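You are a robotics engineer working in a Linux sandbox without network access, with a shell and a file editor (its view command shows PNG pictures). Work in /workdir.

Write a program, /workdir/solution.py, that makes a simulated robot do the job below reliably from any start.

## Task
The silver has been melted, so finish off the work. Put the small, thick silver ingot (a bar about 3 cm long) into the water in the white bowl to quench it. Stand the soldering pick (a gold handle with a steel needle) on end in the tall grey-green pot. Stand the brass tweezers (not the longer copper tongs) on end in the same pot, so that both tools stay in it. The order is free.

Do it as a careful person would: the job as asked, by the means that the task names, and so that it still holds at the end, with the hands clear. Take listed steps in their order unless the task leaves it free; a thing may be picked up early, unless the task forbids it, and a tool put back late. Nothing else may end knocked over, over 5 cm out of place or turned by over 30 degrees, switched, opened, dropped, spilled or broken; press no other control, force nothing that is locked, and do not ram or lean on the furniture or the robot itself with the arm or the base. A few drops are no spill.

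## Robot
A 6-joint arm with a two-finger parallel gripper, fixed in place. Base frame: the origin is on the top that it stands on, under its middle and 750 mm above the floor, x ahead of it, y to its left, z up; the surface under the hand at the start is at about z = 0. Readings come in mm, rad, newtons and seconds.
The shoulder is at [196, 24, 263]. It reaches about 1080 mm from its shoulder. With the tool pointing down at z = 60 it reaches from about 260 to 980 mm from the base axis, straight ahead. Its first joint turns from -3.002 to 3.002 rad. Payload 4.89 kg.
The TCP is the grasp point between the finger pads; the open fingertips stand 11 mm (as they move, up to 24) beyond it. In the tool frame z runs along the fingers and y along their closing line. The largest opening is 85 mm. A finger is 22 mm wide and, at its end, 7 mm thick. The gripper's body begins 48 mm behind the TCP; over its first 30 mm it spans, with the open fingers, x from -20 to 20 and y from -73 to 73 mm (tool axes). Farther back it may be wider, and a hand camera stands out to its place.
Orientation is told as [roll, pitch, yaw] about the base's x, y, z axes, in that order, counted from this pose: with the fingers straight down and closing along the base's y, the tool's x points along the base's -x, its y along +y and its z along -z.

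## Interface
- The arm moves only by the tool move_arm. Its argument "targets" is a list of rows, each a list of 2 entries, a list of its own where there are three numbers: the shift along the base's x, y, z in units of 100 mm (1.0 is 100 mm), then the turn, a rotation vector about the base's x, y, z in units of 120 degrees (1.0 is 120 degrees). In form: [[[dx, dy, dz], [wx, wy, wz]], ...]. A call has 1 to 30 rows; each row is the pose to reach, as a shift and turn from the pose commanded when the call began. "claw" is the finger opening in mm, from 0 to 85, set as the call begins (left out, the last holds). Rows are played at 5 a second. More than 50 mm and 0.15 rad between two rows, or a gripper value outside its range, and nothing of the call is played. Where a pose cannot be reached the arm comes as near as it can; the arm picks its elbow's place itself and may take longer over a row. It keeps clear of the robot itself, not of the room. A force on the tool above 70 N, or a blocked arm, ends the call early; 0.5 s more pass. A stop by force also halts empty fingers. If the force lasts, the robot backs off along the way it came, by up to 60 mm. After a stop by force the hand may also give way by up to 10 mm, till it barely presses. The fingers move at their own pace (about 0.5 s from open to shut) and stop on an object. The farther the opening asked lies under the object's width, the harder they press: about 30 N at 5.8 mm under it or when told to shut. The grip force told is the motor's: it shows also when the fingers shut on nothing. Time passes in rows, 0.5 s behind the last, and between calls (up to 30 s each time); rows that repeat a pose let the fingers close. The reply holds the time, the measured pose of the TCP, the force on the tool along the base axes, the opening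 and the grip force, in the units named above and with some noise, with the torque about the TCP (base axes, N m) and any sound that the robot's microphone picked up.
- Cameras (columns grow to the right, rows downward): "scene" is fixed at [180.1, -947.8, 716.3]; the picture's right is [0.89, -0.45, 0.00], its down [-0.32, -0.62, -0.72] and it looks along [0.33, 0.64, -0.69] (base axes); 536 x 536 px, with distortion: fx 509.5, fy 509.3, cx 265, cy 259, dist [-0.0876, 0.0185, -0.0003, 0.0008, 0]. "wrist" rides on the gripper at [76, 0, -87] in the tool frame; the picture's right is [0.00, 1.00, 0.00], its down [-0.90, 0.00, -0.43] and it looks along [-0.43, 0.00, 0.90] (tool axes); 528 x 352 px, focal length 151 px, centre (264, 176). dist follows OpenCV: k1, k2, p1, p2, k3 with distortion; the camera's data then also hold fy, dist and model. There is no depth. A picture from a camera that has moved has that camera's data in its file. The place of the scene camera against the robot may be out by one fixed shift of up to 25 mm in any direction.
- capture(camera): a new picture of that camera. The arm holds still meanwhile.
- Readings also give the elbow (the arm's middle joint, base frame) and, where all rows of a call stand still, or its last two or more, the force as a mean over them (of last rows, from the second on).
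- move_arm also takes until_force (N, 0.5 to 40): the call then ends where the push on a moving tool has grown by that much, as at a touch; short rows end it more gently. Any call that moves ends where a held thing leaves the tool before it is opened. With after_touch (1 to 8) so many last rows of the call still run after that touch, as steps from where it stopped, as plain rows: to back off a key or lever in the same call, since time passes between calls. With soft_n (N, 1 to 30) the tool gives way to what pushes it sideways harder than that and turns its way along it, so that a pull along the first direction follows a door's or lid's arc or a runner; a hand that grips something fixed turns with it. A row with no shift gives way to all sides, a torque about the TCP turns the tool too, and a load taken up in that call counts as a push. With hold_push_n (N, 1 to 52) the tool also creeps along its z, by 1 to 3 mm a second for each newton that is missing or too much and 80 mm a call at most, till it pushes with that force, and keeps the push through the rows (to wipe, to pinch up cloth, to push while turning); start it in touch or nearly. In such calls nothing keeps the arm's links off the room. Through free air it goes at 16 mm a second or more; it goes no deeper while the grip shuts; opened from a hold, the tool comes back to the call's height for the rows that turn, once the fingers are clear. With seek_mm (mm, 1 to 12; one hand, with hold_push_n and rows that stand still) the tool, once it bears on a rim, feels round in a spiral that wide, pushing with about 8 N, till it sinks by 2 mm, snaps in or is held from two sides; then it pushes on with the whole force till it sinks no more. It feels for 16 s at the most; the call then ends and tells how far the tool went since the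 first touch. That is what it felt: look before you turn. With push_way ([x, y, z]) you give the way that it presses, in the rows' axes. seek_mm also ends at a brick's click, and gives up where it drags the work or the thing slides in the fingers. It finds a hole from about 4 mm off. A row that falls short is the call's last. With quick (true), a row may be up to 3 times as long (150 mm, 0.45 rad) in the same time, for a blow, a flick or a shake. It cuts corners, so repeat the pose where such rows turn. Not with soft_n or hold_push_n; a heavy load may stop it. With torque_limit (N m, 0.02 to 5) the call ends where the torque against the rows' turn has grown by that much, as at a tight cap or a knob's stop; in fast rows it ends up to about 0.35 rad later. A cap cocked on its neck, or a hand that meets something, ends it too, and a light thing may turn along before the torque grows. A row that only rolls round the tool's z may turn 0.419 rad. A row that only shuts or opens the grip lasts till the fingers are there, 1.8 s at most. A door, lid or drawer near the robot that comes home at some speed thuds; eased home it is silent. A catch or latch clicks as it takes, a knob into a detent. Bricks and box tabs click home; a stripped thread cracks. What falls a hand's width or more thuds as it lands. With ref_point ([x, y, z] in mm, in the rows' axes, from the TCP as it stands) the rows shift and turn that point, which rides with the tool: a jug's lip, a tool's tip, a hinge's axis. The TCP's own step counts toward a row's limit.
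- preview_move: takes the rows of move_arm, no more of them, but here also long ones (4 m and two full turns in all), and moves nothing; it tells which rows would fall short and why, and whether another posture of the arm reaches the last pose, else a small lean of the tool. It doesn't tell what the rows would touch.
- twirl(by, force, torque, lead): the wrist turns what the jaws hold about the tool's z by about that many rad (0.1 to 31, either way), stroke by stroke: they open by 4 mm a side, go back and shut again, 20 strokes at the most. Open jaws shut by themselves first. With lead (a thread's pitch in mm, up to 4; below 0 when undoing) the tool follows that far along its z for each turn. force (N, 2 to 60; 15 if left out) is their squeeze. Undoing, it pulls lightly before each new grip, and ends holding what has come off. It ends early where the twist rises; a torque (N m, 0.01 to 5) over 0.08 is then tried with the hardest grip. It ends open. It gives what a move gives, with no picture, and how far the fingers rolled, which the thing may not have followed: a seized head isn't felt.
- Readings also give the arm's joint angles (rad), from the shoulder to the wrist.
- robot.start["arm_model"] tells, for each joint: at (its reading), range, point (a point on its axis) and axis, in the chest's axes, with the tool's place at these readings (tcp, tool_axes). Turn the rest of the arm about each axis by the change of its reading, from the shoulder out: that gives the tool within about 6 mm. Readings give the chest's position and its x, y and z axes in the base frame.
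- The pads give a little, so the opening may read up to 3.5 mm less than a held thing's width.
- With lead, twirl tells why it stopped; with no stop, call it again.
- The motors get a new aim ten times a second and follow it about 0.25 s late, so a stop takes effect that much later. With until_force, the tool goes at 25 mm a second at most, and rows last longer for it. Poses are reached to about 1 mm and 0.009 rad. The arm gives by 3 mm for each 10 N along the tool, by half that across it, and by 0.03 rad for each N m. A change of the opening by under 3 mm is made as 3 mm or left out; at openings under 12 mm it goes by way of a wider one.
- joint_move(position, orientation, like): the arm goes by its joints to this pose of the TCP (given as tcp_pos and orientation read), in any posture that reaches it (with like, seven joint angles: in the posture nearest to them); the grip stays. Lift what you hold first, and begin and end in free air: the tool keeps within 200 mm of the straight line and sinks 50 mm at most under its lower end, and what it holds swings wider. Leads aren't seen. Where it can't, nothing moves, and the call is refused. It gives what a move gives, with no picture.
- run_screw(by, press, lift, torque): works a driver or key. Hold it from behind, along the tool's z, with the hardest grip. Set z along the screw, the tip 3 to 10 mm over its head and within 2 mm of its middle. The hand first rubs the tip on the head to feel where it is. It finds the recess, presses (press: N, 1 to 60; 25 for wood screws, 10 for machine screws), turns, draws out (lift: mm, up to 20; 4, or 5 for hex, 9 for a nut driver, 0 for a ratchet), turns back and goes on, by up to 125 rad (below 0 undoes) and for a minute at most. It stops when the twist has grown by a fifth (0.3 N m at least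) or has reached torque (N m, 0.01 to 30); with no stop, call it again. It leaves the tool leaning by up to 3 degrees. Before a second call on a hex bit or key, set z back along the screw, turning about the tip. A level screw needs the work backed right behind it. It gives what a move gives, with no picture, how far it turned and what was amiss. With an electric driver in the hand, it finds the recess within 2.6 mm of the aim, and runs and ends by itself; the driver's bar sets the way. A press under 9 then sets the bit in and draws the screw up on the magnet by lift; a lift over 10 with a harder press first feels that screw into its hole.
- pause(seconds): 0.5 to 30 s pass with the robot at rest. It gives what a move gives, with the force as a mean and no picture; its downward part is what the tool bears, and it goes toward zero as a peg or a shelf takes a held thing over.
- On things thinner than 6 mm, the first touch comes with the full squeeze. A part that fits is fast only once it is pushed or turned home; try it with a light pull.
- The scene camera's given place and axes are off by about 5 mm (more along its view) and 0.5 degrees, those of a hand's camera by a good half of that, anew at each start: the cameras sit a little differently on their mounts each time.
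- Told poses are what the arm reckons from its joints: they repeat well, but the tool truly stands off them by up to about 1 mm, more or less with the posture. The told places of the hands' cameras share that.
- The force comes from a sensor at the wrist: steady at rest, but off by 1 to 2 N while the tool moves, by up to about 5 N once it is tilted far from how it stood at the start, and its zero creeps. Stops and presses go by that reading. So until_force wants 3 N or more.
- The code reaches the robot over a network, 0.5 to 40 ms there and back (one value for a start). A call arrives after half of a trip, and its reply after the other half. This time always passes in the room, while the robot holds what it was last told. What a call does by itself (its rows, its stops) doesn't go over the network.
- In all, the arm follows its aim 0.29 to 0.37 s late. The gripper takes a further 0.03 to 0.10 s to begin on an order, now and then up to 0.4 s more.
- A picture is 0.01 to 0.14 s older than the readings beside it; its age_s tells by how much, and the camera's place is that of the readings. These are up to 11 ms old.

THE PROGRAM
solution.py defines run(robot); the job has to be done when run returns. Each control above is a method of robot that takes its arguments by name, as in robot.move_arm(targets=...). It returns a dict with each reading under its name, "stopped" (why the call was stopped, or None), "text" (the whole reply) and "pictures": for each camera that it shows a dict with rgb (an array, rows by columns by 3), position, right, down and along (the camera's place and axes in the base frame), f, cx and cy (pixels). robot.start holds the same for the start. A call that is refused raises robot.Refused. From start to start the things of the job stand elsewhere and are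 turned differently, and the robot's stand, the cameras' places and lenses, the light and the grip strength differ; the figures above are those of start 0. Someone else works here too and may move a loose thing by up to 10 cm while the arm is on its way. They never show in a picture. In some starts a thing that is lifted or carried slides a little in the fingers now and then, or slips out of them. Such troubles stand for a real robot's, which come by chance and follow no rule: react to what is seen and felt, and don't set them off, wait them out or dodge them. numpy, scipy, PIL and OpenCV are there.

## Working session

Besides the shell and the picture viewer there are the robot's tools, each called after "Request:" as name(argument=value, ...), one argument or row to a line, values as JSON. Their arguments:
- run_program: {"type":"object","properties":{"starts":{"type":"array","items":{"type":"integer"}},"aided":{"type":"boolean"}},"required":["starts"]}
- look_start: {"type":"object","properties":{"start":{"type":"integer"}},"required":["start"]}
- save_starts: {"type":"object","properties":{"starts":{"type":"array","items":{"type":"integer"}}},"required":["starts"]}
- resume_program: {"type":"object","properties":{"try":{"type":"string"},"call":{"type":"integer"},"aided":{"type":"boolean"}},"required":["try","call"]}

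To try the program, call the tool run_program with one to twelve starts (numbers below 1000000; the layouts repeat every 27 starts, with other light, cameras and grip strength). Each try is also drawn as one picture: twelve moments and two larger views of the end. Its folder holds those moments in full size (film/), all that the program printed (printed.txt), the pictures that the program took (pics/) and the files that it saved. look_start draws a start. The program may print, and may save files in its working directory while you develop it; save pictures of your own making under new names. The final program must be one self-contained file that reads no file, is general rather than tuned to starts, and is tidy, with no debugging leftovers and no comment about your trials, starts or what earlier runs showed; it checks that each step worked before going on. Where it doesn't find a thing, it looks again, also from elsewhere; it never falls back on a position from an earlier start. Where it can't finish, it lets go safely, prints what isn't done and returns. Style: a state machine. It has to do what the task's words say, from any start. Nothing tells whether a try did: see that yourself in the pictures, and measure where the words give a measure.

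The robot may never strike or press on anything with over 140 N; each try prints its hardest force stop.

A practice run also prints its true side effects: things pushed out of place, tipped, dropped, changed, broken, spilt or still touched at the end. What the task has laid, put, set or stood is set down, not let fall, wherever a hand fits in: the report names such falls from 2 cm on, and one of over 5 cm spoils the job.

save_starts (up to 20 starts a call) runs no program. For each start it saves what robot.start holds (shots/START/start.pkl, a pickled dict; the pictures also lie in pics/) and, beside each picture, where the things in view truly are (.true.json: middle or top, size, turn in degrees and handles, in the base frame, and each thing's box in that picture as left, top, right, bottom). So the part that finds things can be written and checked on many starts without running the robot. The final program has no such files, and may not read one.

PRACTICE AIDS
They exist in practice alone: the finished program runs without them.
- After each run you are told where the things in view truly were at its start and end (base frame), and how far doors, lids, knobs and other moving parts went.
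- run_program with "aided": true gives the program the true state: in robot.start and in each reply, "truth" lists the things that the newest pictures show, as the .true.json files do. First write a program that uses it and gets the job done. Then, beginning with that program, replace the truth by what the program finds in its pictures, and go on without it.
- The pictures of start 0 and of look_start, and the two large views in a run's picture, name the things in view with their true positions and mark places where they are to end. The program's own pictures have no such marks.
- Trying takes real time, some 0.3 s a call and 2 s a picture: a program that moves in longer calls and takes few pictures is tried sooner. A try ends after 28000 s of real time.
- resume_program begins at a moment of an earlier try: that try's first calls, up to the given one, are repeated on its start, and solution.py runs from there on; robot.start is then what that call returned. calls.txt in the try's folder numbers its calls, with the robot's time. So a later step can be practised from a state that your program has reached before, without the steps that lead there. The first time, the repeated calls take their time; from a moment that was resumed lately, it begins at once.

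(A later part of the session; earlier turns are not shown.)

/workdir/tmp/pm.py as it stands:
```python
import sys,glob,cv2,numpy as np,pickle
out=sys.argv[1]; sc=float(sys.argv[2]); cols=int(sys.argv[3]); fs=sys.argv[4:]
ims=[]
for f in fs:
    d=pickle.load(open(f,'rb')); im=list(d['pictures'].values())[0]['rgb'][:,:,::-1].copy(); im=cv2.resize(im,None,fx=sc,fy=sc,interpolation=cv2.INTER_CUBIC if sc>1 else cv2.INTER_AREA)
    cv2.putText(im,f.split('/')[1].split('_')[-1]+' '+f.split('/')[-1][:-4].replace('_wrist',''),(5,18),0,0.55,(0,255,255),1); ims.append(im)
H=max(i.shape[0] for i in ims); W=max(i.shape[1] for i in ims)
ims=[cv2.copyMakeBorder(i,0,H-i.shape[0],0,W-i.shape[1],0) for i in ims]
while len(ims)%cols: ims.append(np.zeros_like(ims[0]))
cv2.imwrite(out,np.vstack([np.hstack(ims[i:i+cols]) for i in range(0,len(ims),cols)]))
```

Request:
run_program(
  starts=[7,8,9,10,11,12,13,14,15,16],
  aided=true,
)

```text
start 7: the program ran to its end; ended at 114 s after 97 calls; force stops 0; side effects: none; picture: runs/006_start7/film.png
truly, at the start (base frame, mm): silver ingot middle [480.0, -640.0, 26.0], turned 0.0 degrees; quench bowl middle [648.0, -563.0, 23.0], turned 20.0 degrees; soldering pick middle [323.0, -516.0, 4.0], turned 133.0 degrees; brush pot middle [456.0, -416.0, 43.0], turned 170.0 degrees; brass tweezers middle [279.0, -510.0, 5.0], turned 136.0 degrees; third hand jaw middle [161.0, -370.0, 76.0], turned to -0.0 degrees (shut 0.0, open 10.0); soldering block middle [44.0, -542.0, 36.0], turned 21.0 degrees; soldering board middle [35.0, -499.0, 22.0], turned 0.0 degrees; third hand arm middle [199.0, -360.0, 69.0], turned to 0.0 degrees (shut -25.0, open 50.0); wire rack middle [23.0, -507.0, 7.0], turned 0.0 degrees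; third hand swivel middle [229.0, -340.0, 68.0], turned to 0.0 degrees (shut -80.0, open 80.0); steel stake middle [-85.0, -612.0, 55.0], turned 0.0 degrees; clear pot middle [-43.0, -618.0, 39.0], turned 0.0 degrees; flux dish middle [0.0, -270.0, 10.0], turned 0.0 degrees; third hand stand middle [228.0, -340.0, 31.0], turned 0.0 degrees; brass tweezers arm middle [273.0, -511.0, 5.0], turned to -0.0 degrees (shut 0.0, open 4.0)
truly, at the end (base frame, mm): quench bowl middle [648.0, -563.0, 23.0], turned 20.0 degrees; soldering pick middle [476.0, -418.0, 84.0], turned 21.0 degrees; brush pot middle [456.0, -416.0, 43.0], turned 170.0 degrees; brass tweezers middle [463.0, -412.0, 63.0], turned -169.0 degrees; torch igniter button middle [575.0, -365.0, 147.0], slid to -0.0 (shut 0.0, open 5.0); brass tweezers arm middle [462.0, -417.0, 60.0], turned to -0.0 degrees (shut 0.0, open 4.0); torch gas knob middle [600.0, -365.0, 125.0], turned to 0.0 degrees (shut 0.0, open 120.0); butane blowtorch middle [559.0, -365.0, 72.0], turned 0.0 degrees; lilac case lid middle [403.0, -222.0, 72.0], turned to -0.0 degrees (shut 0.0, open 105.0); lilac case middle [403.0, -222.0, 34.0], turned 0.0 degrees; silver star plate middle [385.0, -480.0, 0.0], turned 0.0 degrees; third hand swivel middle [229.0, -340.0, 68.0], turned to 0.0 degrees (shut -80.0, open 80.0); silver star plate middle [356.0, -486.0, 0.0], turned 0.0 degrees; silver star plate middle [324.0, -464.0, 0.0], turned 0.0 degrees; steel heat shield middle [255.0, -239.0, 35.0], turned 0.0 degrees; third hand arm middle [199.0, -360.0, 69.0], turned to 0.0 degrees (shut -25.0, open 50.0)
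truly, parts that move: third hand jaw turns from 0 (shut) to 10 (open) degrees: -0 at the start, -0 to -0 on the way, -0 at the end; third hand arm turns from -25 (shut) to 50 (open) degrees: 0 at the start, 0 to 0 on the way, 0 at the end; third hand swivel turns from -80 (shut) to 80 (open) degrees: 0 at the start, 0 to 0 on the way, 0 at the end; brass tweezers arm turns from 0 (shut) to 4 (open) degrees: -0 at the start, -0 to -0 on the way, -0 at the end; third silver bezel strip bend turns from 0 (shut) to 80 (open) degrees: 0 at the start, 0 to 0 on the way, 0 at the end; second silver bezel strip bend turns from 0 (shut) to 80 (open) degrees: 0 at the start, 0 to 0 on the way, 0 at the end; first silver bezel strip bend turns from 0 (shut) to 80 (open) degrees: 0 at the start, 0 to 0 on the way, 0 at the end; torch igniter button slides from 0 (shut) to 5 (open) mm: -0 at the start, -0 to -0 on the way, -0 at the end

start 8: the program ran to its end; ended at 114 s after 97 calls; force stops 0; side effects: none; picture: runs/006_start8/film.png
truly, at the start (base frame, mm): silver ingot middle [480.0, -640.0, 26.0], turned 0.0 degrees; quench bowl middle [632.0, -636.0, 23.0], turned -150.0 degrees; soldering pick middle [323.0, -516.0, 4.0], turned 133.0 degrees; brush pot middle [316.0, -380.0, 43.0], turned -27.0 degrees; brass tweezers middle [279.0, -510.0, 5.0], turned 136.0 degrees; third hand jaw middle [161.0, -370.0, 76.0], turned to -0.0 degrees (shut 0.0, open 10.0); third hand arm middle [199.0, -360.0, 69.0], turned to 0.0 degrees (shut -25.0, open 50.0); brass tweezers arm middle [273.0, -511.0, 5.0], turned to -0.0 degrees (shut 0.0, open 4.0); long silver offcut middle [269.0, -570.0, 0.0], turned 0.0 degrees; third hand swivel middle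 [229.0, -340.0, 68.0], turned to 0.0 degrees (shut -80.0, open 80.0); soldering block middle [44.0, -542.0, 36.0], turned 21.0 degrees; silver star plate middle [324.0, -464.0, 0.0], turned 0.0 degrees; silver star plate middle [356.0, -486.0, 0.0], turned 0.0 degrees; soldering board middle [35.0, -499.0, 22.0], turned 0.0 degrees; silver star plate middle [385.0, -480.0, 0.0], turned 0.0 degrees; third hand stand middle [228.0, -340.0, 31.0], turned 0.0 degrees
truly, at the end (base frame, mm): quench bowl middle [632.0, -636.0, 23.0], turned -151.0 degrees; soldering pick middle [335.0, -387.0, 84.0], turned 5.0 degrees; brush pot middle [316.0, -380.0, 43.0], turned -27.0 degrees; brass tweezers middle [324.0, -378.0, 63.0], turned 175.0 degrees; brass tweezers arm middle [322.0, -382.0, 60.0], turned to -0.0 degrees (shut 0.0, open 4.0); lilac case lid middle [403.0, -222.0, 72.0], turned to -0.0 degrees (shut 0.0, open 105.0); third hand swivel middle [229.0, -340.0, 68.0], turned to 0.0 degrees (shut -80.0, open 80.0); steel heat shield middle [255.0, -239.0, 35.0], turned 0.0 degrees; third hand arm middle [199.0, -360.0, 69.0], turned to 0.0 degrees (shut -25.0, open 50.0); lilac case middle [403.0, -222.0, 34.0], turned 0.0 degrees; third hand stand middle [228.0, -340.0, 31.0], turned 0.0 degrees; third hand jaw middle [161.0, -370.0, 76.0], turned to -0.0 degrees (shut 0.0, open 10.0); torch igniter button middle [575.0, -365.0, 147.0], slid to -0.0 (shut 0.0, open 5.0); silver star plate middle [324.0, -464.0, 0.0], turned 0.0 degrees; silver star plate middle [385.0, -480.0, 0.0], turned 0.0 degrees; silver star plate middle [356.0, -486.0, 0.0], turned 0.0 degrees
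truly, parts that move: third hand jaw turns from 0 (shut) to 10 (open) degrees: -0 at the start, -0 to -0 on the way, -0 at the end; third hand arm turns from -25 (shut) to 50 (open) degrees: 0 at the start, 0 to 0 on the way, 0 at the end; brass tweezers arm turns from 0 (shut) to 4 (open) degrees: -0 at the start, -0 to -0 on the way, -0 at the end; third hand swivel turns from -80 (shut) to 80 (open) degrees: 0 at the start, 0 to 0 on the way, 0 at the end; torch igniter button slides from 0 (shut) to 5 (open) mm: -0 at the start, -0 to -0 on the way, -0 at the end; torch gas knob turns from 0 (shut) to 120 (open) degrees: 0 at the start, 0 to 0 on the way, 0 at the end; third silver bezel strip bend turns from 0 (shut) to 80 (open) degrees: 0 at the start, 0 to 0 on the way, 0 at the end; second silver bezel strip bend turns from 0 (shut) to 80 (open) degrees: 0 at the start, 0 to 0 on the way, 0 at the end

start 9: the program ran to its end; ended at 120 s after 97 calls; force stops 0; side effects: none; picture: runs/006_start9/film.png
truly, at the start (base frame, mm): silver ingot middle [480.0, -640.0, 26.0], turned 0.0 degrees; quench bowl middle [624.0, -640.0, 23.0], turned 161.0 degrees; soldering pick middle [323.0, -516.0, 4.0], turned 133.0 degrees; brush pot middle [419.0, -433.0, 43.0], turned -176.0 degrees; brass tweezers middle [279.0, -510.0, 5.0], turned 136.0 degrees; steel stake middle [-85.0, -612.0, 55.0], turned 0.0 degrees; clear pot middle [-43.0, -618.0, 39.0], turned 0.0 degrees; soldering block middle [44.0, -542.0, 36.0], turned 21.0 degrees; soldering board middle [35.0, -499.0, 22.0], turned 0.0 degrees; wire rack middle [23.0, -507.0, 7.0], turned 0.0 degrees; third hand jaw middle [161.0, -370.0, 76.0], turned to -0.0 degrees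 (shut 0.0, open 10.0); long silver offcut middle [269.0, -570.0, 0.0], turned 0.0 degrees; third hand arm middle [199.0, -360.0, 69.0], turned to 0.0 degrees (shut -25.0, open 50.0); brass tweezers arm middle [273.0, -511.0, 5.0], turned to -0.0 degrees (shut 0.0, open 4.0); copper tongs middle [-239.0, -555.0, 6.0], turned 90.0 degrees; third hand swivel middle [229.0, -340.0, 68.0], turned to 0.0 degrees (shut -80.0, open 80.0)
truly, at the end (base frame, mm): quench bowl middle [624.0, -640.0, 23.0], turned 161.0 degrees; soldering pick middle [439.0, -432.0, 84.0], turned 26.0 degrees; brush pot middle [419.0, -433.0, 43.0], turned -176.0 degrees; brass tweezers middle [425.0, -426.0, 64.0], turned -166.0 degrees; brass tweezers arm middle [424.0, -431.0, 60.0], turned to -0.0 degrees (shut 0.0, open 4.0); torch igniter button middle [575.0, -365.0, 147.0], slid to -0.0 (shut 0.0, open 5.0); lilac case lid middle [403.0, -222.0, 72.0], turned to -0.0 degrees (shut 0.0, open 105.0); torch gas knob middle [600.0, -365.0, 125.0], turned to 0.0 degrees (shut 0.0, open 120.0); butane blowtorch middle [559.0, -365.0, 72.0], turned 0.0 degrees; lilac case middle [403.0, -222.0, 34.0], turned 0.0 degrees; third hand swivel middle [229.0, -340.0, 68.0], turned to 0.0 degrees (shut -80.0, open 80.0); silver star plate middle [385.0, -480.0, 0.0], turned 0.0 degrees; silver star plate middle [324.0, -464.0, 0.0], turned 0.0 degrees; silver star plate middle [356.0, -486.0, 0.0], turned 0.0 degrees; third hand arm middle [199.0, -360.0, 69.0], turned to 0.0 degrees (shut -25.0, open 50.0); steel heat shield middle [255.0, -239.0, 35.0], turned 0.0 degrees
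truly, parts that move: third hand jaw turns from 0 (shut) to 10 (open) degrees: -0 at the start, -0 to -0 on the way, -0 at the end; third hand arm turns from -25 (shut) to 50 (open) degrees: 0 at the start, 0 to 0 on the way, 0 at the end; brass tweezers arm turns from 0 (shut) to 4 (open) degrees: -0 at the start, -0 to -0 on the way, -0 at the end; third hand swivel turns from -80 (shut) to 80 (open) degrees: 0 at the start, 0 to 0 on the way, 0 at the end; torch igniter button slides from 0 (shut) to 5 (open) mm: -0 at the start, -0 to -0 on the way, -0 at the end; torch gas knob turns from 0 (shut) to 120 (open) degrees: 0 at the start, 0 to 0 on the way, 0 at the end; lilac case lid turns from 0 (shut) to 105 (open) degrees: -0 at the start, -0 to -0 on the way, -0 at the end; second silver bezel strip bend turns from 0 (shut) to 80 (open) degrees: 0 at the start, 0 to 0 on the way, 0 at the end

start 10: the program ran to its end; ended at 110 s after 97 calls; force stops 0; side effects: none; picture: runs/006_start10/film.png
truly, at the start (base frame, mm): silver ingot middle [430.0, -640.0, 26.0], turned 0.0 degrees; quench bowl middle [570.0, -624.0, 23.0], turned 163.0 degrees; soldering pick middle [273.0, -516.0, 4.0], turned 133.0 degrees; brush pot middle [390.0, -395.0, 43.0], turned -141.0 degrees; brass tweezers middle [229.0, -510.0, 5.0], turned 136.0 degrees; torch igniter button middle [525.0, -365.0, 147.0], slid to -0.0 (shut 0.0, open 5.0); lilac case lid middle [353.0, -222.0, 72.0], turned to -0.0 degrees (shut 0.0, open 105.0); third hand swivel middle [179.0, -340.0, 68.0], turned to 0.0 degrees (shut -80.0, open 80.0); third hand arm middle [149.0, -360.0, 69.0], turned to 0.0 degrees (shut -25.0, open 50.0); torch gas knob middle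 [550.0, -365.0, 125.0], turned to 0.0 degrees (shut 0.0, open 120.0); third hand jaw middle [111.0, -370.0, 76.0], turned to -0.0 degrees (shut 0.0, open 10.0); steel heat shield middle [205.0, -239.0, 35.0], turned 0.0 degrees; lilac case middle [353.0, -222.0, 34.0], turned 0.0 degrees; butane blowtorch middle [509.0, -365.0, 72.0], turned 0.0 degrees; third hand stand middle [178.0, -340.0, 31.0], turned 0.0 degrees; silver star plate middle [274.0, -464.0, 0.0], turned 0.0 degrees
truly, at the end (base frame, mm): quench bowl middle [570.0, -624.0, 23.0], turned 163.0 degrees; soldering pick middle [410.0, -395.0, 85.0], turned 26.0 degrees; brush pot middle [390.0, -395.0, 43.0], turned -141.0 degrees; brass tweezers middle [397.0, -388.0, 64.0], turned -173.0 degrees; torch igniter button middle [525.0, -365.0, 147.0], slid to -0.0 (shut 0.0, open 5.0); brass tweezers arm middle [395.0, -393.0, 60.0], turned to -0.0 degrees (shut 0.0, open 4.0); lilac case lid middle [353.0, -222.0, 72.0], turned to -0.0 degrees (shut 0.0, open 105.0); torch gas knob middle [550.0, -365.0, 125.0], turned to 0.0 degrees (shut 0.0, open 120.0); butane blowtorch middle [509.0, -365.0, 72.0], turned 0.0 degrees; lilac case middle [353.0, -222.0, 34.0], turned 0.0 degrees; third hand swivel middle [179.0, -340.0, 68.0], turned to 0.0 degrees (shut -80.0, open 80.0); silver star plate middle [335.0, -480.0, 0.0], turned 0.0 degrees; steel heat shield middle [205.0, -239.0, 35.0], turned 0.0 degrees; silver star plate middle [306.0, -486.0, 0.0], turned 0.0 degrees; silver star plate middle [274.0, -464.0, 0.0], turned 0.0 degrees; third hand arm middle [149.0, -360.0, 69.0], turned to 0.0 degrees (shut -25.0, open 50.0)
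truly, parts that move: torch igniter button slides from 0 (shut) to 5 (open) mm: -0 at the start, -0 to -0 on the way, -0 at the end; lilac case lid turns from 0 (shut) to 105 (open) degrees: -0 at the start, -0 to -0 on the way, -0 at the end; third hand swivel turns from -80 (shut) to 80 (open) degrees: 0 at the start, 0 to 0 on the way, 0 at the end; third hand arm turns from -25 (shut) to 50 (open) degrees: 0 at the start, 0 to 0 on the way, 0 at the end; torch gas knob turns from 0 (shut) to 120 (open) degrees: 0 at the start, 0 to 0 on the way, 0 at the end; third hand jaw turns from 0 (shut) to 10 (open) degrees: -0 at the start, -0 to -0 on the way, -0 at the end; fourth silver bezel strip bend turns from 0 (shut) to 80 (open) degrees: 0 at the start, 0 to 0 on the way, 0 at the end; third silver bezel strip bend turns from 0 (shut) to 80 (open) degrees: 0 at the start, 0 to 0 on the way, 0 at the end

start 11: the program ran to its end; ended at 116 s after 97 calls; force stops 0; side effects: none; picture: runs/006_start11/film.png
truly, at the start (base frame, mm): silver ingot middle [480.0, -640.0, 26.0], turned 0.0 degrees; quench bowl middle [613.0, -613.0, 23.0], turned -28.0 degrees; soldering pick middle [323.0, -516.0, 4.0], turned 133.0 degrees; brush pot middle [460.0, -445.0, 43.0], turned -99.0 degrees; brass tweezers middle [279.0, -510.0, 5.0], turned 136.0 degrees; third hand jaw middle [161.0, -370.0, 76.0], turned to -0.0 degrees (shut 0.0, open 10.0); soldering block middle [44.0, -542.0, 36.0], turned 21.0 degrees; soldering board middle [35.0, -499.0, 22.0], turned 0.0 degrees; third hand arm middle [199.0, -360.0, 69.0], turned to 0.0 degrees (shut -25.0, open 50.0); wire rack middle [23.0, -507.0, 7.0], turned 0.0 degrees; steel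 stake middle [-85.0, -612.0, 55.0], turned 0.0 degrees; clear pot middle [-43.0, -618.0, 39.0], turned 0.0 degrees; third hand swivel middle [229.0, -340.0, 68.0], turned to 0.0 degrees (shut -80.0, open 80.0); flux dish middle [0.0, -270.0, 10.0], turned 0.0 degrees; third hand stand middle [228.0, -340.0, 31.0], turned 0.0 degrees
truly, at the end (base frame, mm): quench bowl middle [613.0, -613.0, 23.0], turned -28.0 degrees; soldering pick middle [480.0, -443.0, 84.0], turned 33.0 degrees; brush pot middle [460.0, -445.0, 43.0], turned -99.0 degrees; brass tweezers middle [466.0, -439.0, 63.0], turned -159.0 degrees; torch igniter button middle [575.0, -365.0, 147.0], slid to -0.0 (shut 0.0, open 5.0); brass tweezers arm middle [465.0, -444.0, 60.0], turned to -0.0 degrees (shut 0.0, open 4.0); torch gas knob middle [600.0, -365.0, 125.0], turned to 0.0 degrees (shut 0.0, open 120.0); butane blowtorch middle [559.0, -365.0, 72.0], turned 0.0 degrees; lilac case lid middle [403.0, -222.0, 72.0], turned to -0.0 degrees (shut 0.0, open 105.0); lilac case middle [403.0, -222.0, 34.0], turned 0.0 degrees; silver star plate middle [385.0, -480.0, 0.0], turned 0.0 degrees; silver star plate middle [356.0, -486.0, 0.0], turned 0.0 degrees; silver star plate middle [324.0, -464.0, 0.0], turned 0.0 degrees; third hand swivel middle [229.0, -340.0, 68.0], turned to 0.0 degrees (shut -80.0, open 80.0); third hand arm middle [199.0, -360.0, 69.0], turned to 0.0 degrees (shut -25.0, open 50.0); steel heat shield middle [255.0, -239.0, 35.0], turned 0.0 degrees
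truly, parts that move: third hand jaw turns from 0 (shut) to 10 (open) degrees: -0 at the start, -0 to -0 on the way, -0 at the end; third hand arm turns from -25 (shut) to 50 (open) degrees: 0 at the start, 0 to 0 on the way, 0 at the end; third hand swivel turns from -80 (shut) to 80 (open) degrees: 0 at the start, 0 to 0 on the way, 0 at the end; fourth silver bezel strip bend turns from 0 (shut) to 80 (open) degrees: 0 at the start, 0 to 0 on the way, 0 at the end; third silver bezel strip bend turns from 0 (shut) to 80 (open) degrees: 0 at the start, 0 to 0 on the way, 0 at the end; second silver bezel strip bend turns from 0 (shut) to 80 (open) degrees: 0 at the start, 0 to 0 on the way, 0 at the end; brass tweezers arm turns from 0 (shut) to 4 (open) degrees: -0 at the start, -0 to -0 on the way, -0 at the end; first silver bezel strip bend turns from 0 (shut) to 80 (open) degrees: 0 at the start, 0 to 0 on the way, 0 at the end

start 12: the program ran to its end; ended at 114 s after 97 calls; force stops 0; side effects: none; picture: runs/006_start12/film.png
truly, at the start (base frame, mm): silver ingot middle [480.0, -640.0, 26.0], turned 0.0 degrees; quench bowl middle [654.0, -634.0, 23.0], turned -83.0 degrees; soldering pick middle [323.0, -516.0, 4.0], turned 133.0 degrees; brush pot middle [489.0, -479.0, 43.0], turned 27.0 degrees; brass tweezers middle [279.0, -510.0, 5.0], turned 136.0 degrees; third hand jaw middle [161.0, -370.0, 76.0], turned to -0.0 degrees (shut 0.0, open 10.0); third hand arm middle [199.0, -360.0, 69.0], turned to 0.0 degrees (shut -25.0, open 50.0); third hand swivel middle [229.0, -340.0, 68.0], turned to 0.0 degrees (shut -80.0, open 80.0); soldering block middle [44.0, -542.0, 36.0], turned 21.0 degrees; soldering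 board middle [35.0, -499.0, 22.0], turned 0.0 degrees; wire rack middle [23.0, -507.0, 7.0], turned 0.0 degrees; third hand stand middle [228.0, -340.0, 31.0], turned 0.0 degrees; brass tweezers arm middle [273.0, -511.0, 5.0], turned to -0.0 degrees (shut 0.0, open 4.0); clear pot middle [-43.0, -618.0, 39.0], turned 0.0 degrees; steel stake middle [-85.0, -612.0, 55.0], turned 0.0 degrees; flux dish middle [0.0, -270.0, 10.0], turned 0.0 degrees
truly, at the end (base frame, mm): quench bowl middle [654.0, -634.0, 23.0], turned -83.0 degrees; soldering pick middle [508.0, -470.0, 84.0], turned 49.0 degrees; brush pot middle [489.0, -479.0, 43.0], turned 27.0 degrees; brass tweezers middle [493.0, -472.0, 63.0], turned -138.0 degrees; torch igniter button middle [575.0, -365.0, 147.0], slid to -0.0 (shut 0.0, open 5.0); brass tweezers arm middle [495.0, -477.0, 60.0], turned to -0.0 degrees (shut 0.0, open 4.0); torch gas knob middle [600.0, -365.0, 125.0], turned to 0.0 degrees (shut 0.0, open 120.0); butane blowtorch middle [559.0, -365.0, 72.0], turned 0.0 degrees; silver star plate middle [385.0, -480.0, 0.0], turned 0.0 degrees; silver star plate middle [356.0, -486.0, 0.0], turned 0.0 degrees; lilac case lid middle [403.0, -222.0, 72.0], turned to -0.0 degrees (shut 0.0, open 105.0); silver star plate middle [324.0, -464.0, 0.0], turned 0.0 degrees; lilac case middle [403.0, -222.0, 34.0], turned 0.0 degrees; third hand swivel middle [229.0, -340.0, 68.0], turned to 0.0 degrees (shut -80.0, open 80.0); third hand arm middle [199.0, -360.0, 69.0], turned to 0.0 degrees (shut -25.0, open 50.0); wide silver ring middle [680.0, -390.0, 10.0], turned 0.0 degrees
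truly, parts that move: third hand jaw turns from 0 (shut) to 10 (open) degrees: -0 at the start, -0 to -0 on the way, -0 at the end; third hand arm turns from -25 (shut) to 50 (open) degrees: 0 at the start, 0 to 0 on the way, 0 at the end; third hand swivel turns from -80 (shut) to 80 (open) degrees: 0 at the start, 0 to 0 on the way, 0 at the end; brass tweezers arm turns from 0 (shut) to 4 (open) degrees: -0 at the start, -0 to -0 on the way, -0 at the end; torch igniter button slides from 0 (shut) to 5 (open) mm: -0 at the start, -0 to -0 on the way, -0 at the end; torch gas knob turns from 0 (shut) to 120 (open) degrees: 0 at the start, 0 to 0 on the way, 0 at the end; lilac case lid turns from 0 (shut) to 105 (open) degrees: -0 at the start, -0 to -0 on the way, -0 at the end; third silver bezel strip bend turns from 0 (shut) to 80 (open) degrees: 0 at the start, 0 to 0 on the way, 0 at the end

start 13: the program ran to its end; ended at 117 s after 97 calls; force stops 0; side effects: none; picture: runs/006_start13/film.png
truly, at the start (base frame, mm): silver ingot middle [530.0, -640.0, 26.0], turned 0.0 degrees; quench bowl middle [666.0, -653.0, 23.0], turned 171.0 degrees; soldering pick middle [373.0, -516.0, 4.0], turned 133.0 degrees; brush pot middle [554.0, -457.0, 43.0], turned 62.0 degrees; brass tweezers middle [329.0, -510.0, 5.0], turned 136.0 degrees; lilac case lid middle [453.0, -222.0, 72.0], turned to -0.0 degrees (shut 0.0, open 105.0); lilac case middle [453.0, -222.0, 34.0], turned 0.0 degrees; torch igniter button middle [625.0, -365.0, 147.0], slid to -0.0 (shut 0.0, open 5.0); steel heat shield middle [305.0, -239.0, 35.0], turned 0.0 degrees; torch gas knob middle [650.0, -365.0, 125.0], turned to 0.0 degrees (shut 0.0, open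 120.0); third hand swivel middle [279.0, -340.0, 68.0], turned to 0.0 degrees (shut -80.0, open 80.0); butane blowtorch middle [609.0, -365.0, 72.0], turned 0.0 degrees; butane can middle [750.0, -180.0, 83.0], turned 0.0 degrees; third hand arm middle [249.0, -360.0, 69.0], turned to 0.0 degrees (shut -25.0, open 50.0); third hand stand middle [278.0, -340.0, 31.0], turned 0.0 degrees; third hand jaw middle [211.0, -370.0, 76.0], turned to -0.0 degrees (shut 0.0, open 10.0)
truly, at the end (base frame, mm): quench bowl middle [666.0, -653.0, 23.0], turned 171.0 degrees; soldering pick middle [571.0, -447.0, 84.0], turned 56.0 degrees; brush pot middle [554.0, -457.0, 43.0], turned 62.0 degrees; brass tweezers middle [556.0, -449.0, 64.0], turned -136.0 degrees; torch igniter button middle [625.0, -365.0, 147.0], slid to -0.0 (shut 0.0, open 5.0); torch gas knob middle [650.0, -365.0, 125.0], turned to 0.0 degrees (shut 0.0, open 120.0); brass tweezers arm middle [558.0, -453.0, 60.0], turned to -0.0 degrees (shut 0.0, open 4.0); butane blowtorch middle [609.0, -365.0, 72.0], turned 0.0 degrees; lilac case lid middle [453.0, -222.0, 72.0], turned to -0.0 degrees (shut 0.0, open 105.0); silver star plate middle [435.0, -480.0, 0.0], turned 0.0 degrees; silver star plate middle [406.0, -486.0, 0.0], turned 0.0 degrees; lilac case middle [453.0, -222.0, 34.0], turned 0.0 degrees; silver star plate middle [374.0, -464.0, 0.0], turned 0.0 degrees; third hand swivel middle [279.0, -340.0, 68.0], turned to 0.0 degrees (shut -80.0, open 80.0); wide silver ring middle [730.0, -390.0, 10.0], turned 0.0 degrees; narrow silver ring middle [730.0, -435.0, 7.0], turned 0.0 degrees
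truly, parts that move: lilac case lid turns from 0 (shut) to 105 (open) degrees: -0 at the start, -0 to -0 on the way, -0 at the end; torch igniter button slides from 0 (shut) to 5 (open) mm: -0 at the start, -0 to -0 on the way, -0 at the end; torch gas knob turns from 0 (shut) to 120 (open) degrees: 0 at the start, 0 to 0 on the way, 0 at the end; third hand swivel turns from -80 (shut) to 80 (open) degrees: 0 at the start, 0 to 0 on the way, 0 at the end; third hand arm turns from -25 (shut) to 50 (open) degrees: 0 at the start, 0 to 0 on the way, 0 at the end; third hand jaw turns from 0 (shut) to 10 (open) degrees: -0 at the start, -0 to -0 on the way, -0 at the end; fourth silver bezel strip bend turns from 0 (shut) to 80 (open) degrees: 0 at the start, 0 to 0 on the way, 0 at the end; third silver bezel strip bend turns from 0 (shut) to 80 (open) degrees: 0 at the start, 0 to 0 on the way, 0 at the end

start 14: the program ran to its end; ended at 113 s after 119 calls; force stops 0; side effects: none; picture: runs/006_start14/film.png
truly, at the start (base frame, mm): silver ingot middle [530.0, -640.0, 26.0], turned 0.0 degrees; quench bowl middle [566.0, -520.0, 23.0], turned -31.0 degrees; soldering pick middle [373.0, -516.0, 4.0], turned 133.0 degrees; brush pot middle [374.0, -407.0, 43.0], turned 93.0 degrees; brass tweezers middle [329.0, -510.0, 5.0], turned 136.0 degrees; steel stake middle [-35.0, -612.0, 55.0], turned 0.0 degrees; clear pot middle [7.0, -618.0, 39.0], turned 0.0 degrees; soldering block middle [94.0, -542.0, 36.0], turned 21.0 degrees; soldering board middle [85.0, -499.0, 22.0], turned 0.0 degrees; wire rack middle [73.0, -507.0, 7.0], turned 0.0 degrees; pickle pot lid middle [-315.0, -540.0, 125.0], turned 0.0 degrees; copper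 tongs middle [-189.0, -555.0, 6.0], turned 90.0 degrees; copper tongs arm middle [-204.0, -549.0, 6.0], turned to -0.0 degrees (shut 0.0, open 9.0)
truly, at the end (base frame, mm): quench bowl middle [566.0, -520.0, 23.0], turned -31.0 degrees; soldering pick middle [373.0, -516.0, 4.0], turned 133.0 degrees; brush pot middle [375.0, -401.0, 43.0], turned 92.0 degrees; brass tweezers middle [383.0, -401.0, 63.0], turned 175.0 degrees; brass tweezers arm middle [381.0, -405.0, 60.0], turned to -0.0 degrees (shut 0.0, open 4.0); silver star plate middle [374.0, -464.0, 0.0], turned 0.0 degrees; silver star plate middle [406.0, -486.0, 0.0], turned 0.0 degrees; short silver offcut middle [322.0, -556.0, 0.0], turned 0.0 degrees; silver star plate middle [435.0, -480.0, 0.0], turned 0.0 degrees; long silver offcut middle [319.0, -570.0, 0.0], turned 0.0 degrees; third hand arm middle [249.0, -360.0, 69.0], turned to 0.0 degrees (shut -25.0, open 50.0); third hand swivel middle [279.0, -340.0, 68.0], turned to 0.0 degrees (shut -80.0, open 80.0); third hand jaw middle [211.0, -370.0, 76.0], turned to -0.0 degrees (shut 0.0, open 10.0); fourth silver bezel strip bend middle [409.0, -592.0, 2.0], turned to 0.0 degrees (shut 0.0, open 80.0); thin silver offcut middle [464.0, -503.0, 0.0], turned 0.0 degrees; third silver bezel strip bend middle [396.0, -598.0, 1.0], turned to 0.0 degrees (shut 0.0, open 80.0)
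truly, parts that move: copper tongs arm turns from 0 (shut) to 9 (open) degrees: -0 at the start, -0 to -0 on the way, -0 at the end; brass tweezers arm turns from 0 (shut) to 4 (open) degrees: -0 at the start, -0 to -0 on the way, -0 at the end; third hand arm turns from -25 (shut) to 50 (open) degrees: 0 at the start, 0 to 0 on the way, 0 at the end; fourth silver bezel strip bend turns from 0 (shut) to 80 (open) degrees: 0 at the start, 0 to 0 on the way, 0 at the end; third hand swivel turns from -80 (shut) to 80 (open) degrees: 0 at the start, 0 to 0 on the way, 0 at the end; third silver bezel strip bend turns from 0 (shut) to 80 (open) degrees: 0 at the start, 0 to 0 on the way, 0 at the end; second silver bezel strip bend turns from 0 (shut) to 80 (open) degrees: 0 at the start, 0 to 0 on the way, 0 at the end; torch igniter button slides from 0 (shut) to 5 (open) mm: -0 at the start, -0 to -0 on the way, -0 at the end

start 15: the program ran to its end; ended at 112 s after 97 calls; force stops 0; side effects: none; picture: runs/006_start15/film.png
truly, at the start (base frame, mm): silver ingot middle [430.0, -640.0, 26.0], turned 0.0 degrees; quench bowl middle [605.0, -583.0, 23.0], turned -46.0 degrees; soldering pick middle [273.0, -516.0, 4.0], turned 133.0 degrees; brush pot middle [332.0, -389.0, 43.0], turned 110.0 degrees; brass tweezers middle [229.0, -510.0, 5.0], turned 136.0 degrees; steel stake middle [-135.0, -612.0, 55.0], turned 0.0 degrees; clear pot middle [-93.0, -618.0, 39.0], turned 0.0 degrees; soldering block middle [-6.0, -542.0, 36.0], turned 21.0 degrees; wire rack middle [-27.0, -507.0, 7.0], turned 0.0 degrees; soldering board middle [-15.0, -499.0, 22.0], turned 0.0 degrees; copper tongs middle [-289.0, -555.0, 6.0], turned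 90.0 degrees; copper tongs arm middle [-304.0, -549.0, 6.0], turned to -0.0 degrees (shut 0.0, open 9.0); pickle pot lid middle [-415.0, -540.0, 125.0], turned 0.0 degrees; pickle pot dial middle [-415.0, -623.0, 33.0], turned to 0.0 degrees (shut 0.0, open 90.0)
truly, at the end (base frame, mm): quench bowl middle [605.0, -583.0, 23.0], turned -47.0 degrees; soldering pick middle [351.0, -395.0, 84.0], turned 11.0 degrees; brush pot middle [332.0, -389.0, 43.0], turned 110.0 degrees; brass tweezers middle [340.0, -385.0, 63.0], turned 177.0 degrees; lilac case lid middle [353.0, -222.0, 72.0], turned to -0.0 degrees (shut 0.0, open 105.0); brass tweezers arm middle [338.0, -389.0, 60.0], turned to -0.0 degrees (shut 0.0, open 4.0); torch igniter button middle [525.0, -365.0, 147.0], slid to -0.0 (shut 0.0, open 5.0); lilac case middle [353.0, -222.0, 34.0], turned 0.0 degrees; torch gas knob middle [550.0, -365.0, 125.0], turned to 0.0 degrees (shut 0.0, open 120.0); butane blowtorch middle [509.0, -365.0, 72.0], turned 0.0 degrees; third hand swivel middle [179.0, -340.0, 68.0], turned to 0.0 degrees (shut -80.0, open 80.0); steel heat shield middle [205.0, -239.0, 35.0], turned 0.0 degrees; third hand arm middle [149.0, -360.0, 69.0], turned to 0.0 degrees (shut -25.0, open 50.0); silver star plate middle [335.0, -480.0, 0.0], turned 0.0 degrees; third hand stand middle [178.0, -340.0, 31.0], turned 0.0 degrees; silver star plate middle [274.0, -464.0, 0.0], turned 0.0 degrees
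truly, parts that move: copper tongs arm turns from 0 (shut) to 9 (open) degrees: -0 at the start, -0 to -0 on the way, -0 at the end; pickle pot dial turns from 0 (shut) to 90 (open) degrees: 0 at the start, 0 to 0 on the way, 0 at the end; brass tweezers arm turns from 0 (shut) to 4 (open) degrees: -0 at the start, -0 to -0 on the way, -0 at the end; third hand arm turns from -25 (shut) to 50 (open) degrees: 0 at the start, 0 to 0 on the way, 0 at the end; third hand swivel turns from -80 (shut) to 80 (open) degrees: 0 at the start, 0 to 0 on the way, 0 at the end; third hand jaw turns from 0 (shut) to 10 (open) degrees: -0 at the start, -0 to -0 on the way, -0 at the end; torch igniter button slides from 0 (shut) to 5 (open) mm: -0 at the start, -0 to -0 on the way, -0 at the end; torch gas knob turns from 0 (shut) to 120 (open) degrees: 0 at the start, 0 to 0 on the way, 0 at the end

start 16: the program ran to its end; ended at 116 s after 97 calls; force stops 0; side effects: none; picture: runs/006_start16/film.png
truly, at the start (base frame, mm): silver ingot middle [480.0, -640.0, 26.0], turned 0.0 degrees; quench bowl middle [560.0, -538.0, 23.0], turned 11.0 degrees; soldering pick middle [323.0, -516.0, 4.0], turned 133.0 degrees; brush pot middle [421.0, -560.0, 43.0], turned 13.0 degrees; brass tweezers middle [279.0, -510.0, 5.0], turned 136.0 degrees; soldering block middle [44.0, -542.0, 36.0], turned 21.0 degrees; steel stake middle [-85.0, -612.0, 55.0], turned 0.0 degrees; soldering board middle [35.0, -499.0, 22.0], turned 0.0 degrees; clear pot middle [-43.0, -618.0, 39.0], turned 0.0 degrees; wire rack middle [23.0, -507.0, 7.0], turned 0.0 degrees; third hand jaw middle [161.0, -370.0, 76.0], turned to -0.0 degrees (shut 0.0, open 10.0); third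 hand arm middle [199.0, -360.0, 69.0], turned to 0.0 degrees (shut -25.0, open 50.0); third hand swivel middle [229.0, -340.0, 68.0], turned to 0.0 degrees (shut -80.0, open 80.0); flux dish middle [0.0, -270.0, 10.0], turned 0.0 degrees; copper tongs middle [-239.0, -555.0, 6.0], turned 90.0 degrees; copper tongs arm middle [-254.0, -549.0, 6.0], turned to -0.0 degrees (shut 0.0, open 9.0)
truly, at the end (base frame, mm): quench bowl middle [560.0, -538.0, 23.0], turned 11.0 degrees; soldering pick middle [440.0, -553.0, 84.0], turned 49.0 degrees; brush pot middle [421.0, -560.0, 43.0], turned 13.0 degrees; brass tweezers middle [426.0, -553.0, 64.0], turned -140.0 degrees; brass tweezers arm middle [427.0, -558.0, 60.0], turned to -0.0 degrees (shut 0.0, open 4.0); silver star plate middle [385.0, -480.0, 0.0], turned 0.0 degrees; silver star plate middle [356.0, -486.0, 0.0], turned 0.0 degrees; silver star plate middle [324.0, -464.0, 0.0], turned 0.0 degrees; fourth silver bezel strip bend middle [359.0, -592.0, 2.0], turned to 0.0 degrees (shut 0.0, open 80.0); third silver bezel strip bend middle [346.0, -598.0, 1.0], turned to 0.0 degrees (shut 0.0, open 80.0); second silver bezel strip bend middle [330.0, -605.0, 0.0], turned to 0.0 degrees (shut 0.0, open 80.0); torch igniter button middle [575.0, -365.0, 147.0], slid to -0.0 (shut 0.0, open 5.0); short silver offcut middle [272.0, -556.0, 0.0], turned 0.0 degrees; long silver offcut middle [269.0, -570.0, 0.0], turned 0.0 degrees; first silver bezel strip bend middle [314.0, -614.0, 0.0], turned to 0.0 degrees (shut 0.0, open 80.0); silver bezel strip middle [296.0, -622.0, 1.0], turned 0.0 degrees
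truly, parts that move: third hand jaw turns from 0 (shut) to 10 (open) degrees: -0 at the start, -0 to -0 on the way, -0 at the end; third hand arm turns from -25 (shut) to 50 (open) degrees: 0 at the start, 0 to 0 on the way, 0 at the end; third hand swivel turns from -80 (shut) to 80 (open) degrees: 0 at the start, 0 to 0 on the way, 0 at the end; copper tongs arm turns from 0 (shut) to 9 (open) degrees: -0 at the start, -0 to -0 on the way, -0 at the end; brass tweezers arm turns from 0 (shut) to 4 (open) degrees: -0 at the start, -0 to -0 on the way, -0 at the end; fourth silver bezel strip bend turns from 0 (shut) to 80 (open) degrees: 0 at the start, 0 to 0 on the way, 0 at the end; third silver bezel strip bend turns from 0 (shut) to 80 (open) degrees: 0 at the start, 0 to 0 on the way, 0 at the end; second silver bezel strip bend turns from 0 (shut) to 80 (open) degrees: 0 at the start, 0 to 0 on the way, 0 at the end
```

```bash
cd /workdir; grep -h -E "EXTRA|LOST" runs/006_*/log.txt | cut -c1-260 | head -20; echo; tail -22 runs/006_start14/log.txt | cut -c1-200; for d in runs/006_*; do echo $d $(grep -E "^  (lift|up|over|mouth|floor|ilift|iover)" $d/log.txt | sed -E 's/.*, ([0-9]+)\) inhand (.*)/\1\2/' | tr -d '. ' | tr '\n' ' '); done; python3 tmp/pm.py tmp/a.png 0.8 4 $(ls runs/006_start14/c*wrist*.pkl | sed -n '21,32p')
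```

```text
EXTRA 18.0 ['mean force: [0.22, 0.31, 0.74]'] None ['stopped', 'text', 't', 'tcp_pos', 'orientation', 'ft_force', 'mean force', 'moment', 'opening', 'gripper_force', 'joint angles', 'elbow', "joints allow a turn about the tool's z of", 'chest position', 'chest
EXTRA 28.4 ['mean force: [0.12, 0.23, 0.43]'] None ['stopped', 'text', 't', 'tcp_pos', 'orientation', 'ft_force', 'mean force', 'moment', 'opening', 'gripper_force', 'joint angles', 'elbow', "joints allow a turn about the tool's z of", 'chest position', 'chest
EXTRA 44.1 ['mean force: [1.27, 0.94, -0.19]'] None ['stopped', 'text', 't', 'tcp_pos', 'orientation', 'ft_force', 'mean force', 'moment', 'opening', 'gripper_force', 'joint angles', 'elbow', "joints allow a turn about the tool's z of", 'chest position', 'ches
EXTRA 60.5 ['mean force: [-2.56, -2.06, -0.33]'] None ['stopped', 'text', 't', 'tcp_pos', 'orientation', 'ft_force', 'mean force', 'moment', 'opening', 'gripper_force', 'joint angles', 'elbow', "joints allow a turn about the tool's z of", 'chest position', 'ch
EXTRA 83.1 ['mean force: [-0.67, -1.09, -0.44]'] None ['stopped', 'text', 't', 'tcp_pos', 'orientation', 'ft_force', 'mean force', 'moment', 'opening', 'gripper_force', 'joint angles', 'elbow', "joints allow a turn about the tool's z of", 'chest position', 'ch
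EXTRA 104.0 ['mean force: [-2.65, -2.07, -0.24]'] None ['stopped', 'text', 't', 'tcp_pos', 'orientation', 'ft_force', 'mean force', 'moment', 'opening', 'gripper_force', 'joint angles', 'elbow', "joints allow a turn about the tool's z of", 'chest position', 'c
EXTRA 1.3 ['mean force: [0.09, 0.08, 0.11]'] None ['stopped', 'text', 't', 'tcp_pos', 'orientation', 'ft_force', 'mean force', 'moment', 'opening', 'gripper_force', 'joint angles', 'elbow', "joints allow a turn about the tool's z of", 'chest position', 'chest 
EXTRA 17.4 ['mean force: [0.37, -0.41, 0.24]'] None ['stopped', 'text', 't', 'tcp_pos', 'orientation', 'ft_force', 'mean force', 'moment', 'opening', 'gripper_force', 'joint angles', 'elbow', "joints allow a turn about the tool's z of", 'chest position', 'ches
EXTRA 29.8 ['mean force: [0.33, -0.37, 0.26]'] None ['stopped', 'text', 't', 'tcp_pos', 'orientation', 'ft_force', 'mean force', 'moment', 'opening', 'gripper_force', 'joint angles', 'elbow', "joints allow a turn about the tool's z of", 'chest position', 'ches
EXTRA 34.5 ['out of reach, approached as far as the arm can: row 4 (row 4: joint 3 at its end (1 is at the shoulder); short by 6.0 mm and 0.052 rad)'] None ['stopped', 'text', 't', 'tcp_pos', 'orientation', 'ft_force', 'moment', 'opening', 'gripper_force', 'jo
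EXTRA 35.4 ['out of reach, approached as far as the arm can: row 1 (row 1: joint 3 at its end (1 is at the shoulder); short by 20.0 mm and 0.0 rad)'] None ['stopped', 'text', 't', 'tcp_pos', 'orientation', 'ft_force', 'moment', 'opening', 'gripper_force', 'joi
EXTRA 46.1 ['mean force: [0.45, 0.96, 1.14]'] None ['stopped', 'text', 't', 'tcp_pos', 'orientation', 'ft_force', 'mean force', 'moment', 'opening', 'gripper_force', 'joint angles', 'elbow', "joints allow a turn about the tool's z of", 'chest position', 'chest
EXTRA 63.5 ['mean force: [0.95, 0.9, 0.16]'] None ['stopped', 'text', 't', 'tcp_pos', 'orientation', 'ft_force', 'mean force', 'moment', 'opening', 'gripper_force', 'joint angles', 'elbow', "joints allow a turn about the tool's z of", 'chest position', 'chest 
EXTRA 87.5 ['mean force: [0.97, -0.1, -0.53]'] None ['stopped', 'text', 't', 'tcp_pos', 'orientation', 'ft_force', 'mean force', 'moment', 'opening', 'gripper_force', 'joint angles', 'elbow', "joints allow a turn about the tool's z of", 'chest position', 'ches
EXTRA 109.7 ['mean force: [1.26, 0.97, -0.1]'] None ['stopped', 'text', 't', 'tcp_pos', 'orientation', 'ft_force', 'mean force', 'moment', 'opening', 'gripper_force', 'joint angles', 'elbow', "joints allow a turn about the tool's z of", 'chest position', 'ches
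EXTRA 17.1 ['mean force: [0.12, 0.5, 0.63]'] None ['stopped', 'text', 't', 'tcp_pos', 'orientation', 'ft_force', 'mean force', 'moment', 'opening', 'gripper_force', 'joint angles', 'elbow', "joints allow a turn about the tool's z of", 'chest position', 'chest 
EXTRA 29.1 ['mean force: [0.01, 0.32, 0.09]'] None ['stopped', 'text', 't', 'tcp_pos', 'orientation', 'ft_force', 'mean force', 'moment', 'opening', 'gripper_force', 'joint angles', 'elbow', "joints allow a turn about the tool's z of", 'chest position', 'chest
EXTRA 33.4 ['out of reach, approached as far as the arm can: row 2 (row 2: joint 3 at its end (1 is at the shoulder); short by 4.0 mm and 0.035 rad)'] None ['stopped', 'text', 't', 'tcp_pos', 'orientation', 'ft_force', 'moment', 'opening', 'gripper_force', 'jo
EXTRA 34.2 ['out of reach, approached as far as the arm can: row 1 (row 1: joint 3 at its end (1 is at the shoulder); short by 12.0 mm and 0.0 rad)'] None ['stopped', 'text', 't', 'tcp_pos', 'orientation', 'ft_force', 'moment', 'opening', 'gripper_force', 'joi
EXTRA 44.6 ['mean force: [0.11, 1.57, -0.19]'] None ['stopped', 'text', 't', 'tcp_pos', 'orientation', 'ft_force', 'mean force', 'moment', 'opening', 'gripper_force', 'joint angles', 'elbow', "joints allow a turn about the tool's z of", 'chest position', 'ches

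elbow: [86.1, -110.9, 672.8]
joints allow a turn about the tool's z of: [0.349, -5.585]
chest position: [0.2, 0.0, 262.9]
chest axes: [[1.0, 0.0, 0.0], [0.0, 1.0, 0.0], [0.0, 0.0, 1.0]]
STOP 
EXTRA 96.3 ['mean force: [0.03, 0.78, 1.16]'] None ['stopped', 'text', 't', 'tcp_pos', 'orientation', 'ft_force', 'mean force', 'moment', 'opening', 'gripper_force', 'joint angles', 'elbow', "joints a
  shut t=96.3 op=0.0 brush pot: ([375.0, -402.0, 43.0], 92.0, 0) inhand [-48. -82. -31.]
  shut t=96.3 op=0.0 brass tweezers: ([382.0, -402.0, 63.0], 176.0, 62) inhand [-33. -87. -45.]
soldering pick shut 0.0 19.9 [353.8, -499.3, 45.1]
LOST  1.267, 2.635]
elbow: [86.2, -111.0, 672.0]
joints allow a turn about the tool's z of: [0.349, -5.585]
chest position: [0.2, 0.0, 262.9]
chest axes: [[1.0, 0.0, 0.0], [0.0, 1.0, 0.0], [0.0, 0.0, 1.0]]
STOP 
EXTRA 109.3 ['mean force: [0.01, 0.48, 1.27]'] None ['stopped', 'text', 't', 'tcp_pos', 'orientation', 'ft_force', 'mean force', 'moment', 'opening', 'gripper_force', 'joint angles', 'elbow', "joints 
soldering pick shut 0.0 19.4 [353.6, -498.4, 44.4]
LOST  1.269, 2.642]
elbow: [86.0, -110.2, 672.9]
joints allow a turn about the tool's z of: [0.349, -5.585]
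chest position: [0.2, 0.0, 262.9]
chest axes: [[1.0, 0.0, 0.0], [0.0, 1.0, 0.0], [0.0, 0.0, 1.0]]
runs/006_start10 0[1020] 0[1121] 0[32250] 1[31150] 78[32250] 77[33150] 77[32251] 0[9-135] 0[9036] 82[9137] 82[9137] 82[8137]
runs/006_start11 0[-0021] 0[-1-021] 1[32149] 0[32149] 78[32149] 78[32249] 78[31249] 1[8134] 1[8134] 78[8034] 78[8035] 78[8034]
runs/006_start12 0[0120] 0[1122] 0[32149] 0[32250] 79[32151] 79[32151] 79[32150] 0[9-034] 0[9035] 78[8-035] 78[9135] 78[9034] 62[261150]
runs/006_start13 0[1-020] 1[1-021] 0[32149] 0[32149] 78[33150] 78[32150] 78[32250] 0[9134] 0[9034] 78[9034] 78[9-034] 78[9034]
runs/006_start14 0[0-021] 0[0-020] 1[32149] 1[32149] 78[32149] 78[32249] 77[33149]
runs/006_start15 0[0-020] 0[0020] 1[32149] 1[32250] 78[32149] 78[32250] 78[32149] 0[8-034] 0[8035] 78[8035] 78[8135] 78[8034]
runs/006_start16 0[-0-020] 0[-1-121] 0[32149] 0[32249] 79[32249] 79[32150] 78[32150] 0[9034] 0[9-035] 78[10035] 78[9-035] 78[10034]
runs/006_start7 0[-0-021] 0[-0-021] 0[32150] 0[32249] 78[31249] 78[32150] 78[32249] 0[9034] 0[8-034] 78[8034] 78[8-034] 78[8-034]
runs/006_start8 0[0-021] 0[0021] 1[32249] 0[32149] 78[32150] 78[32150] 78[32149] 0[9-034] 0[9034] 79[8-035] 79[8-034] 78[7-134]
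runs/006_start9 0[-1121] 0[-0020] 0[33050] 0[33149] 78[33150] 78[33151] 78[33150] 0[8-033] 0[9034] 78[8035] 78[8-034] 78[8134]
```

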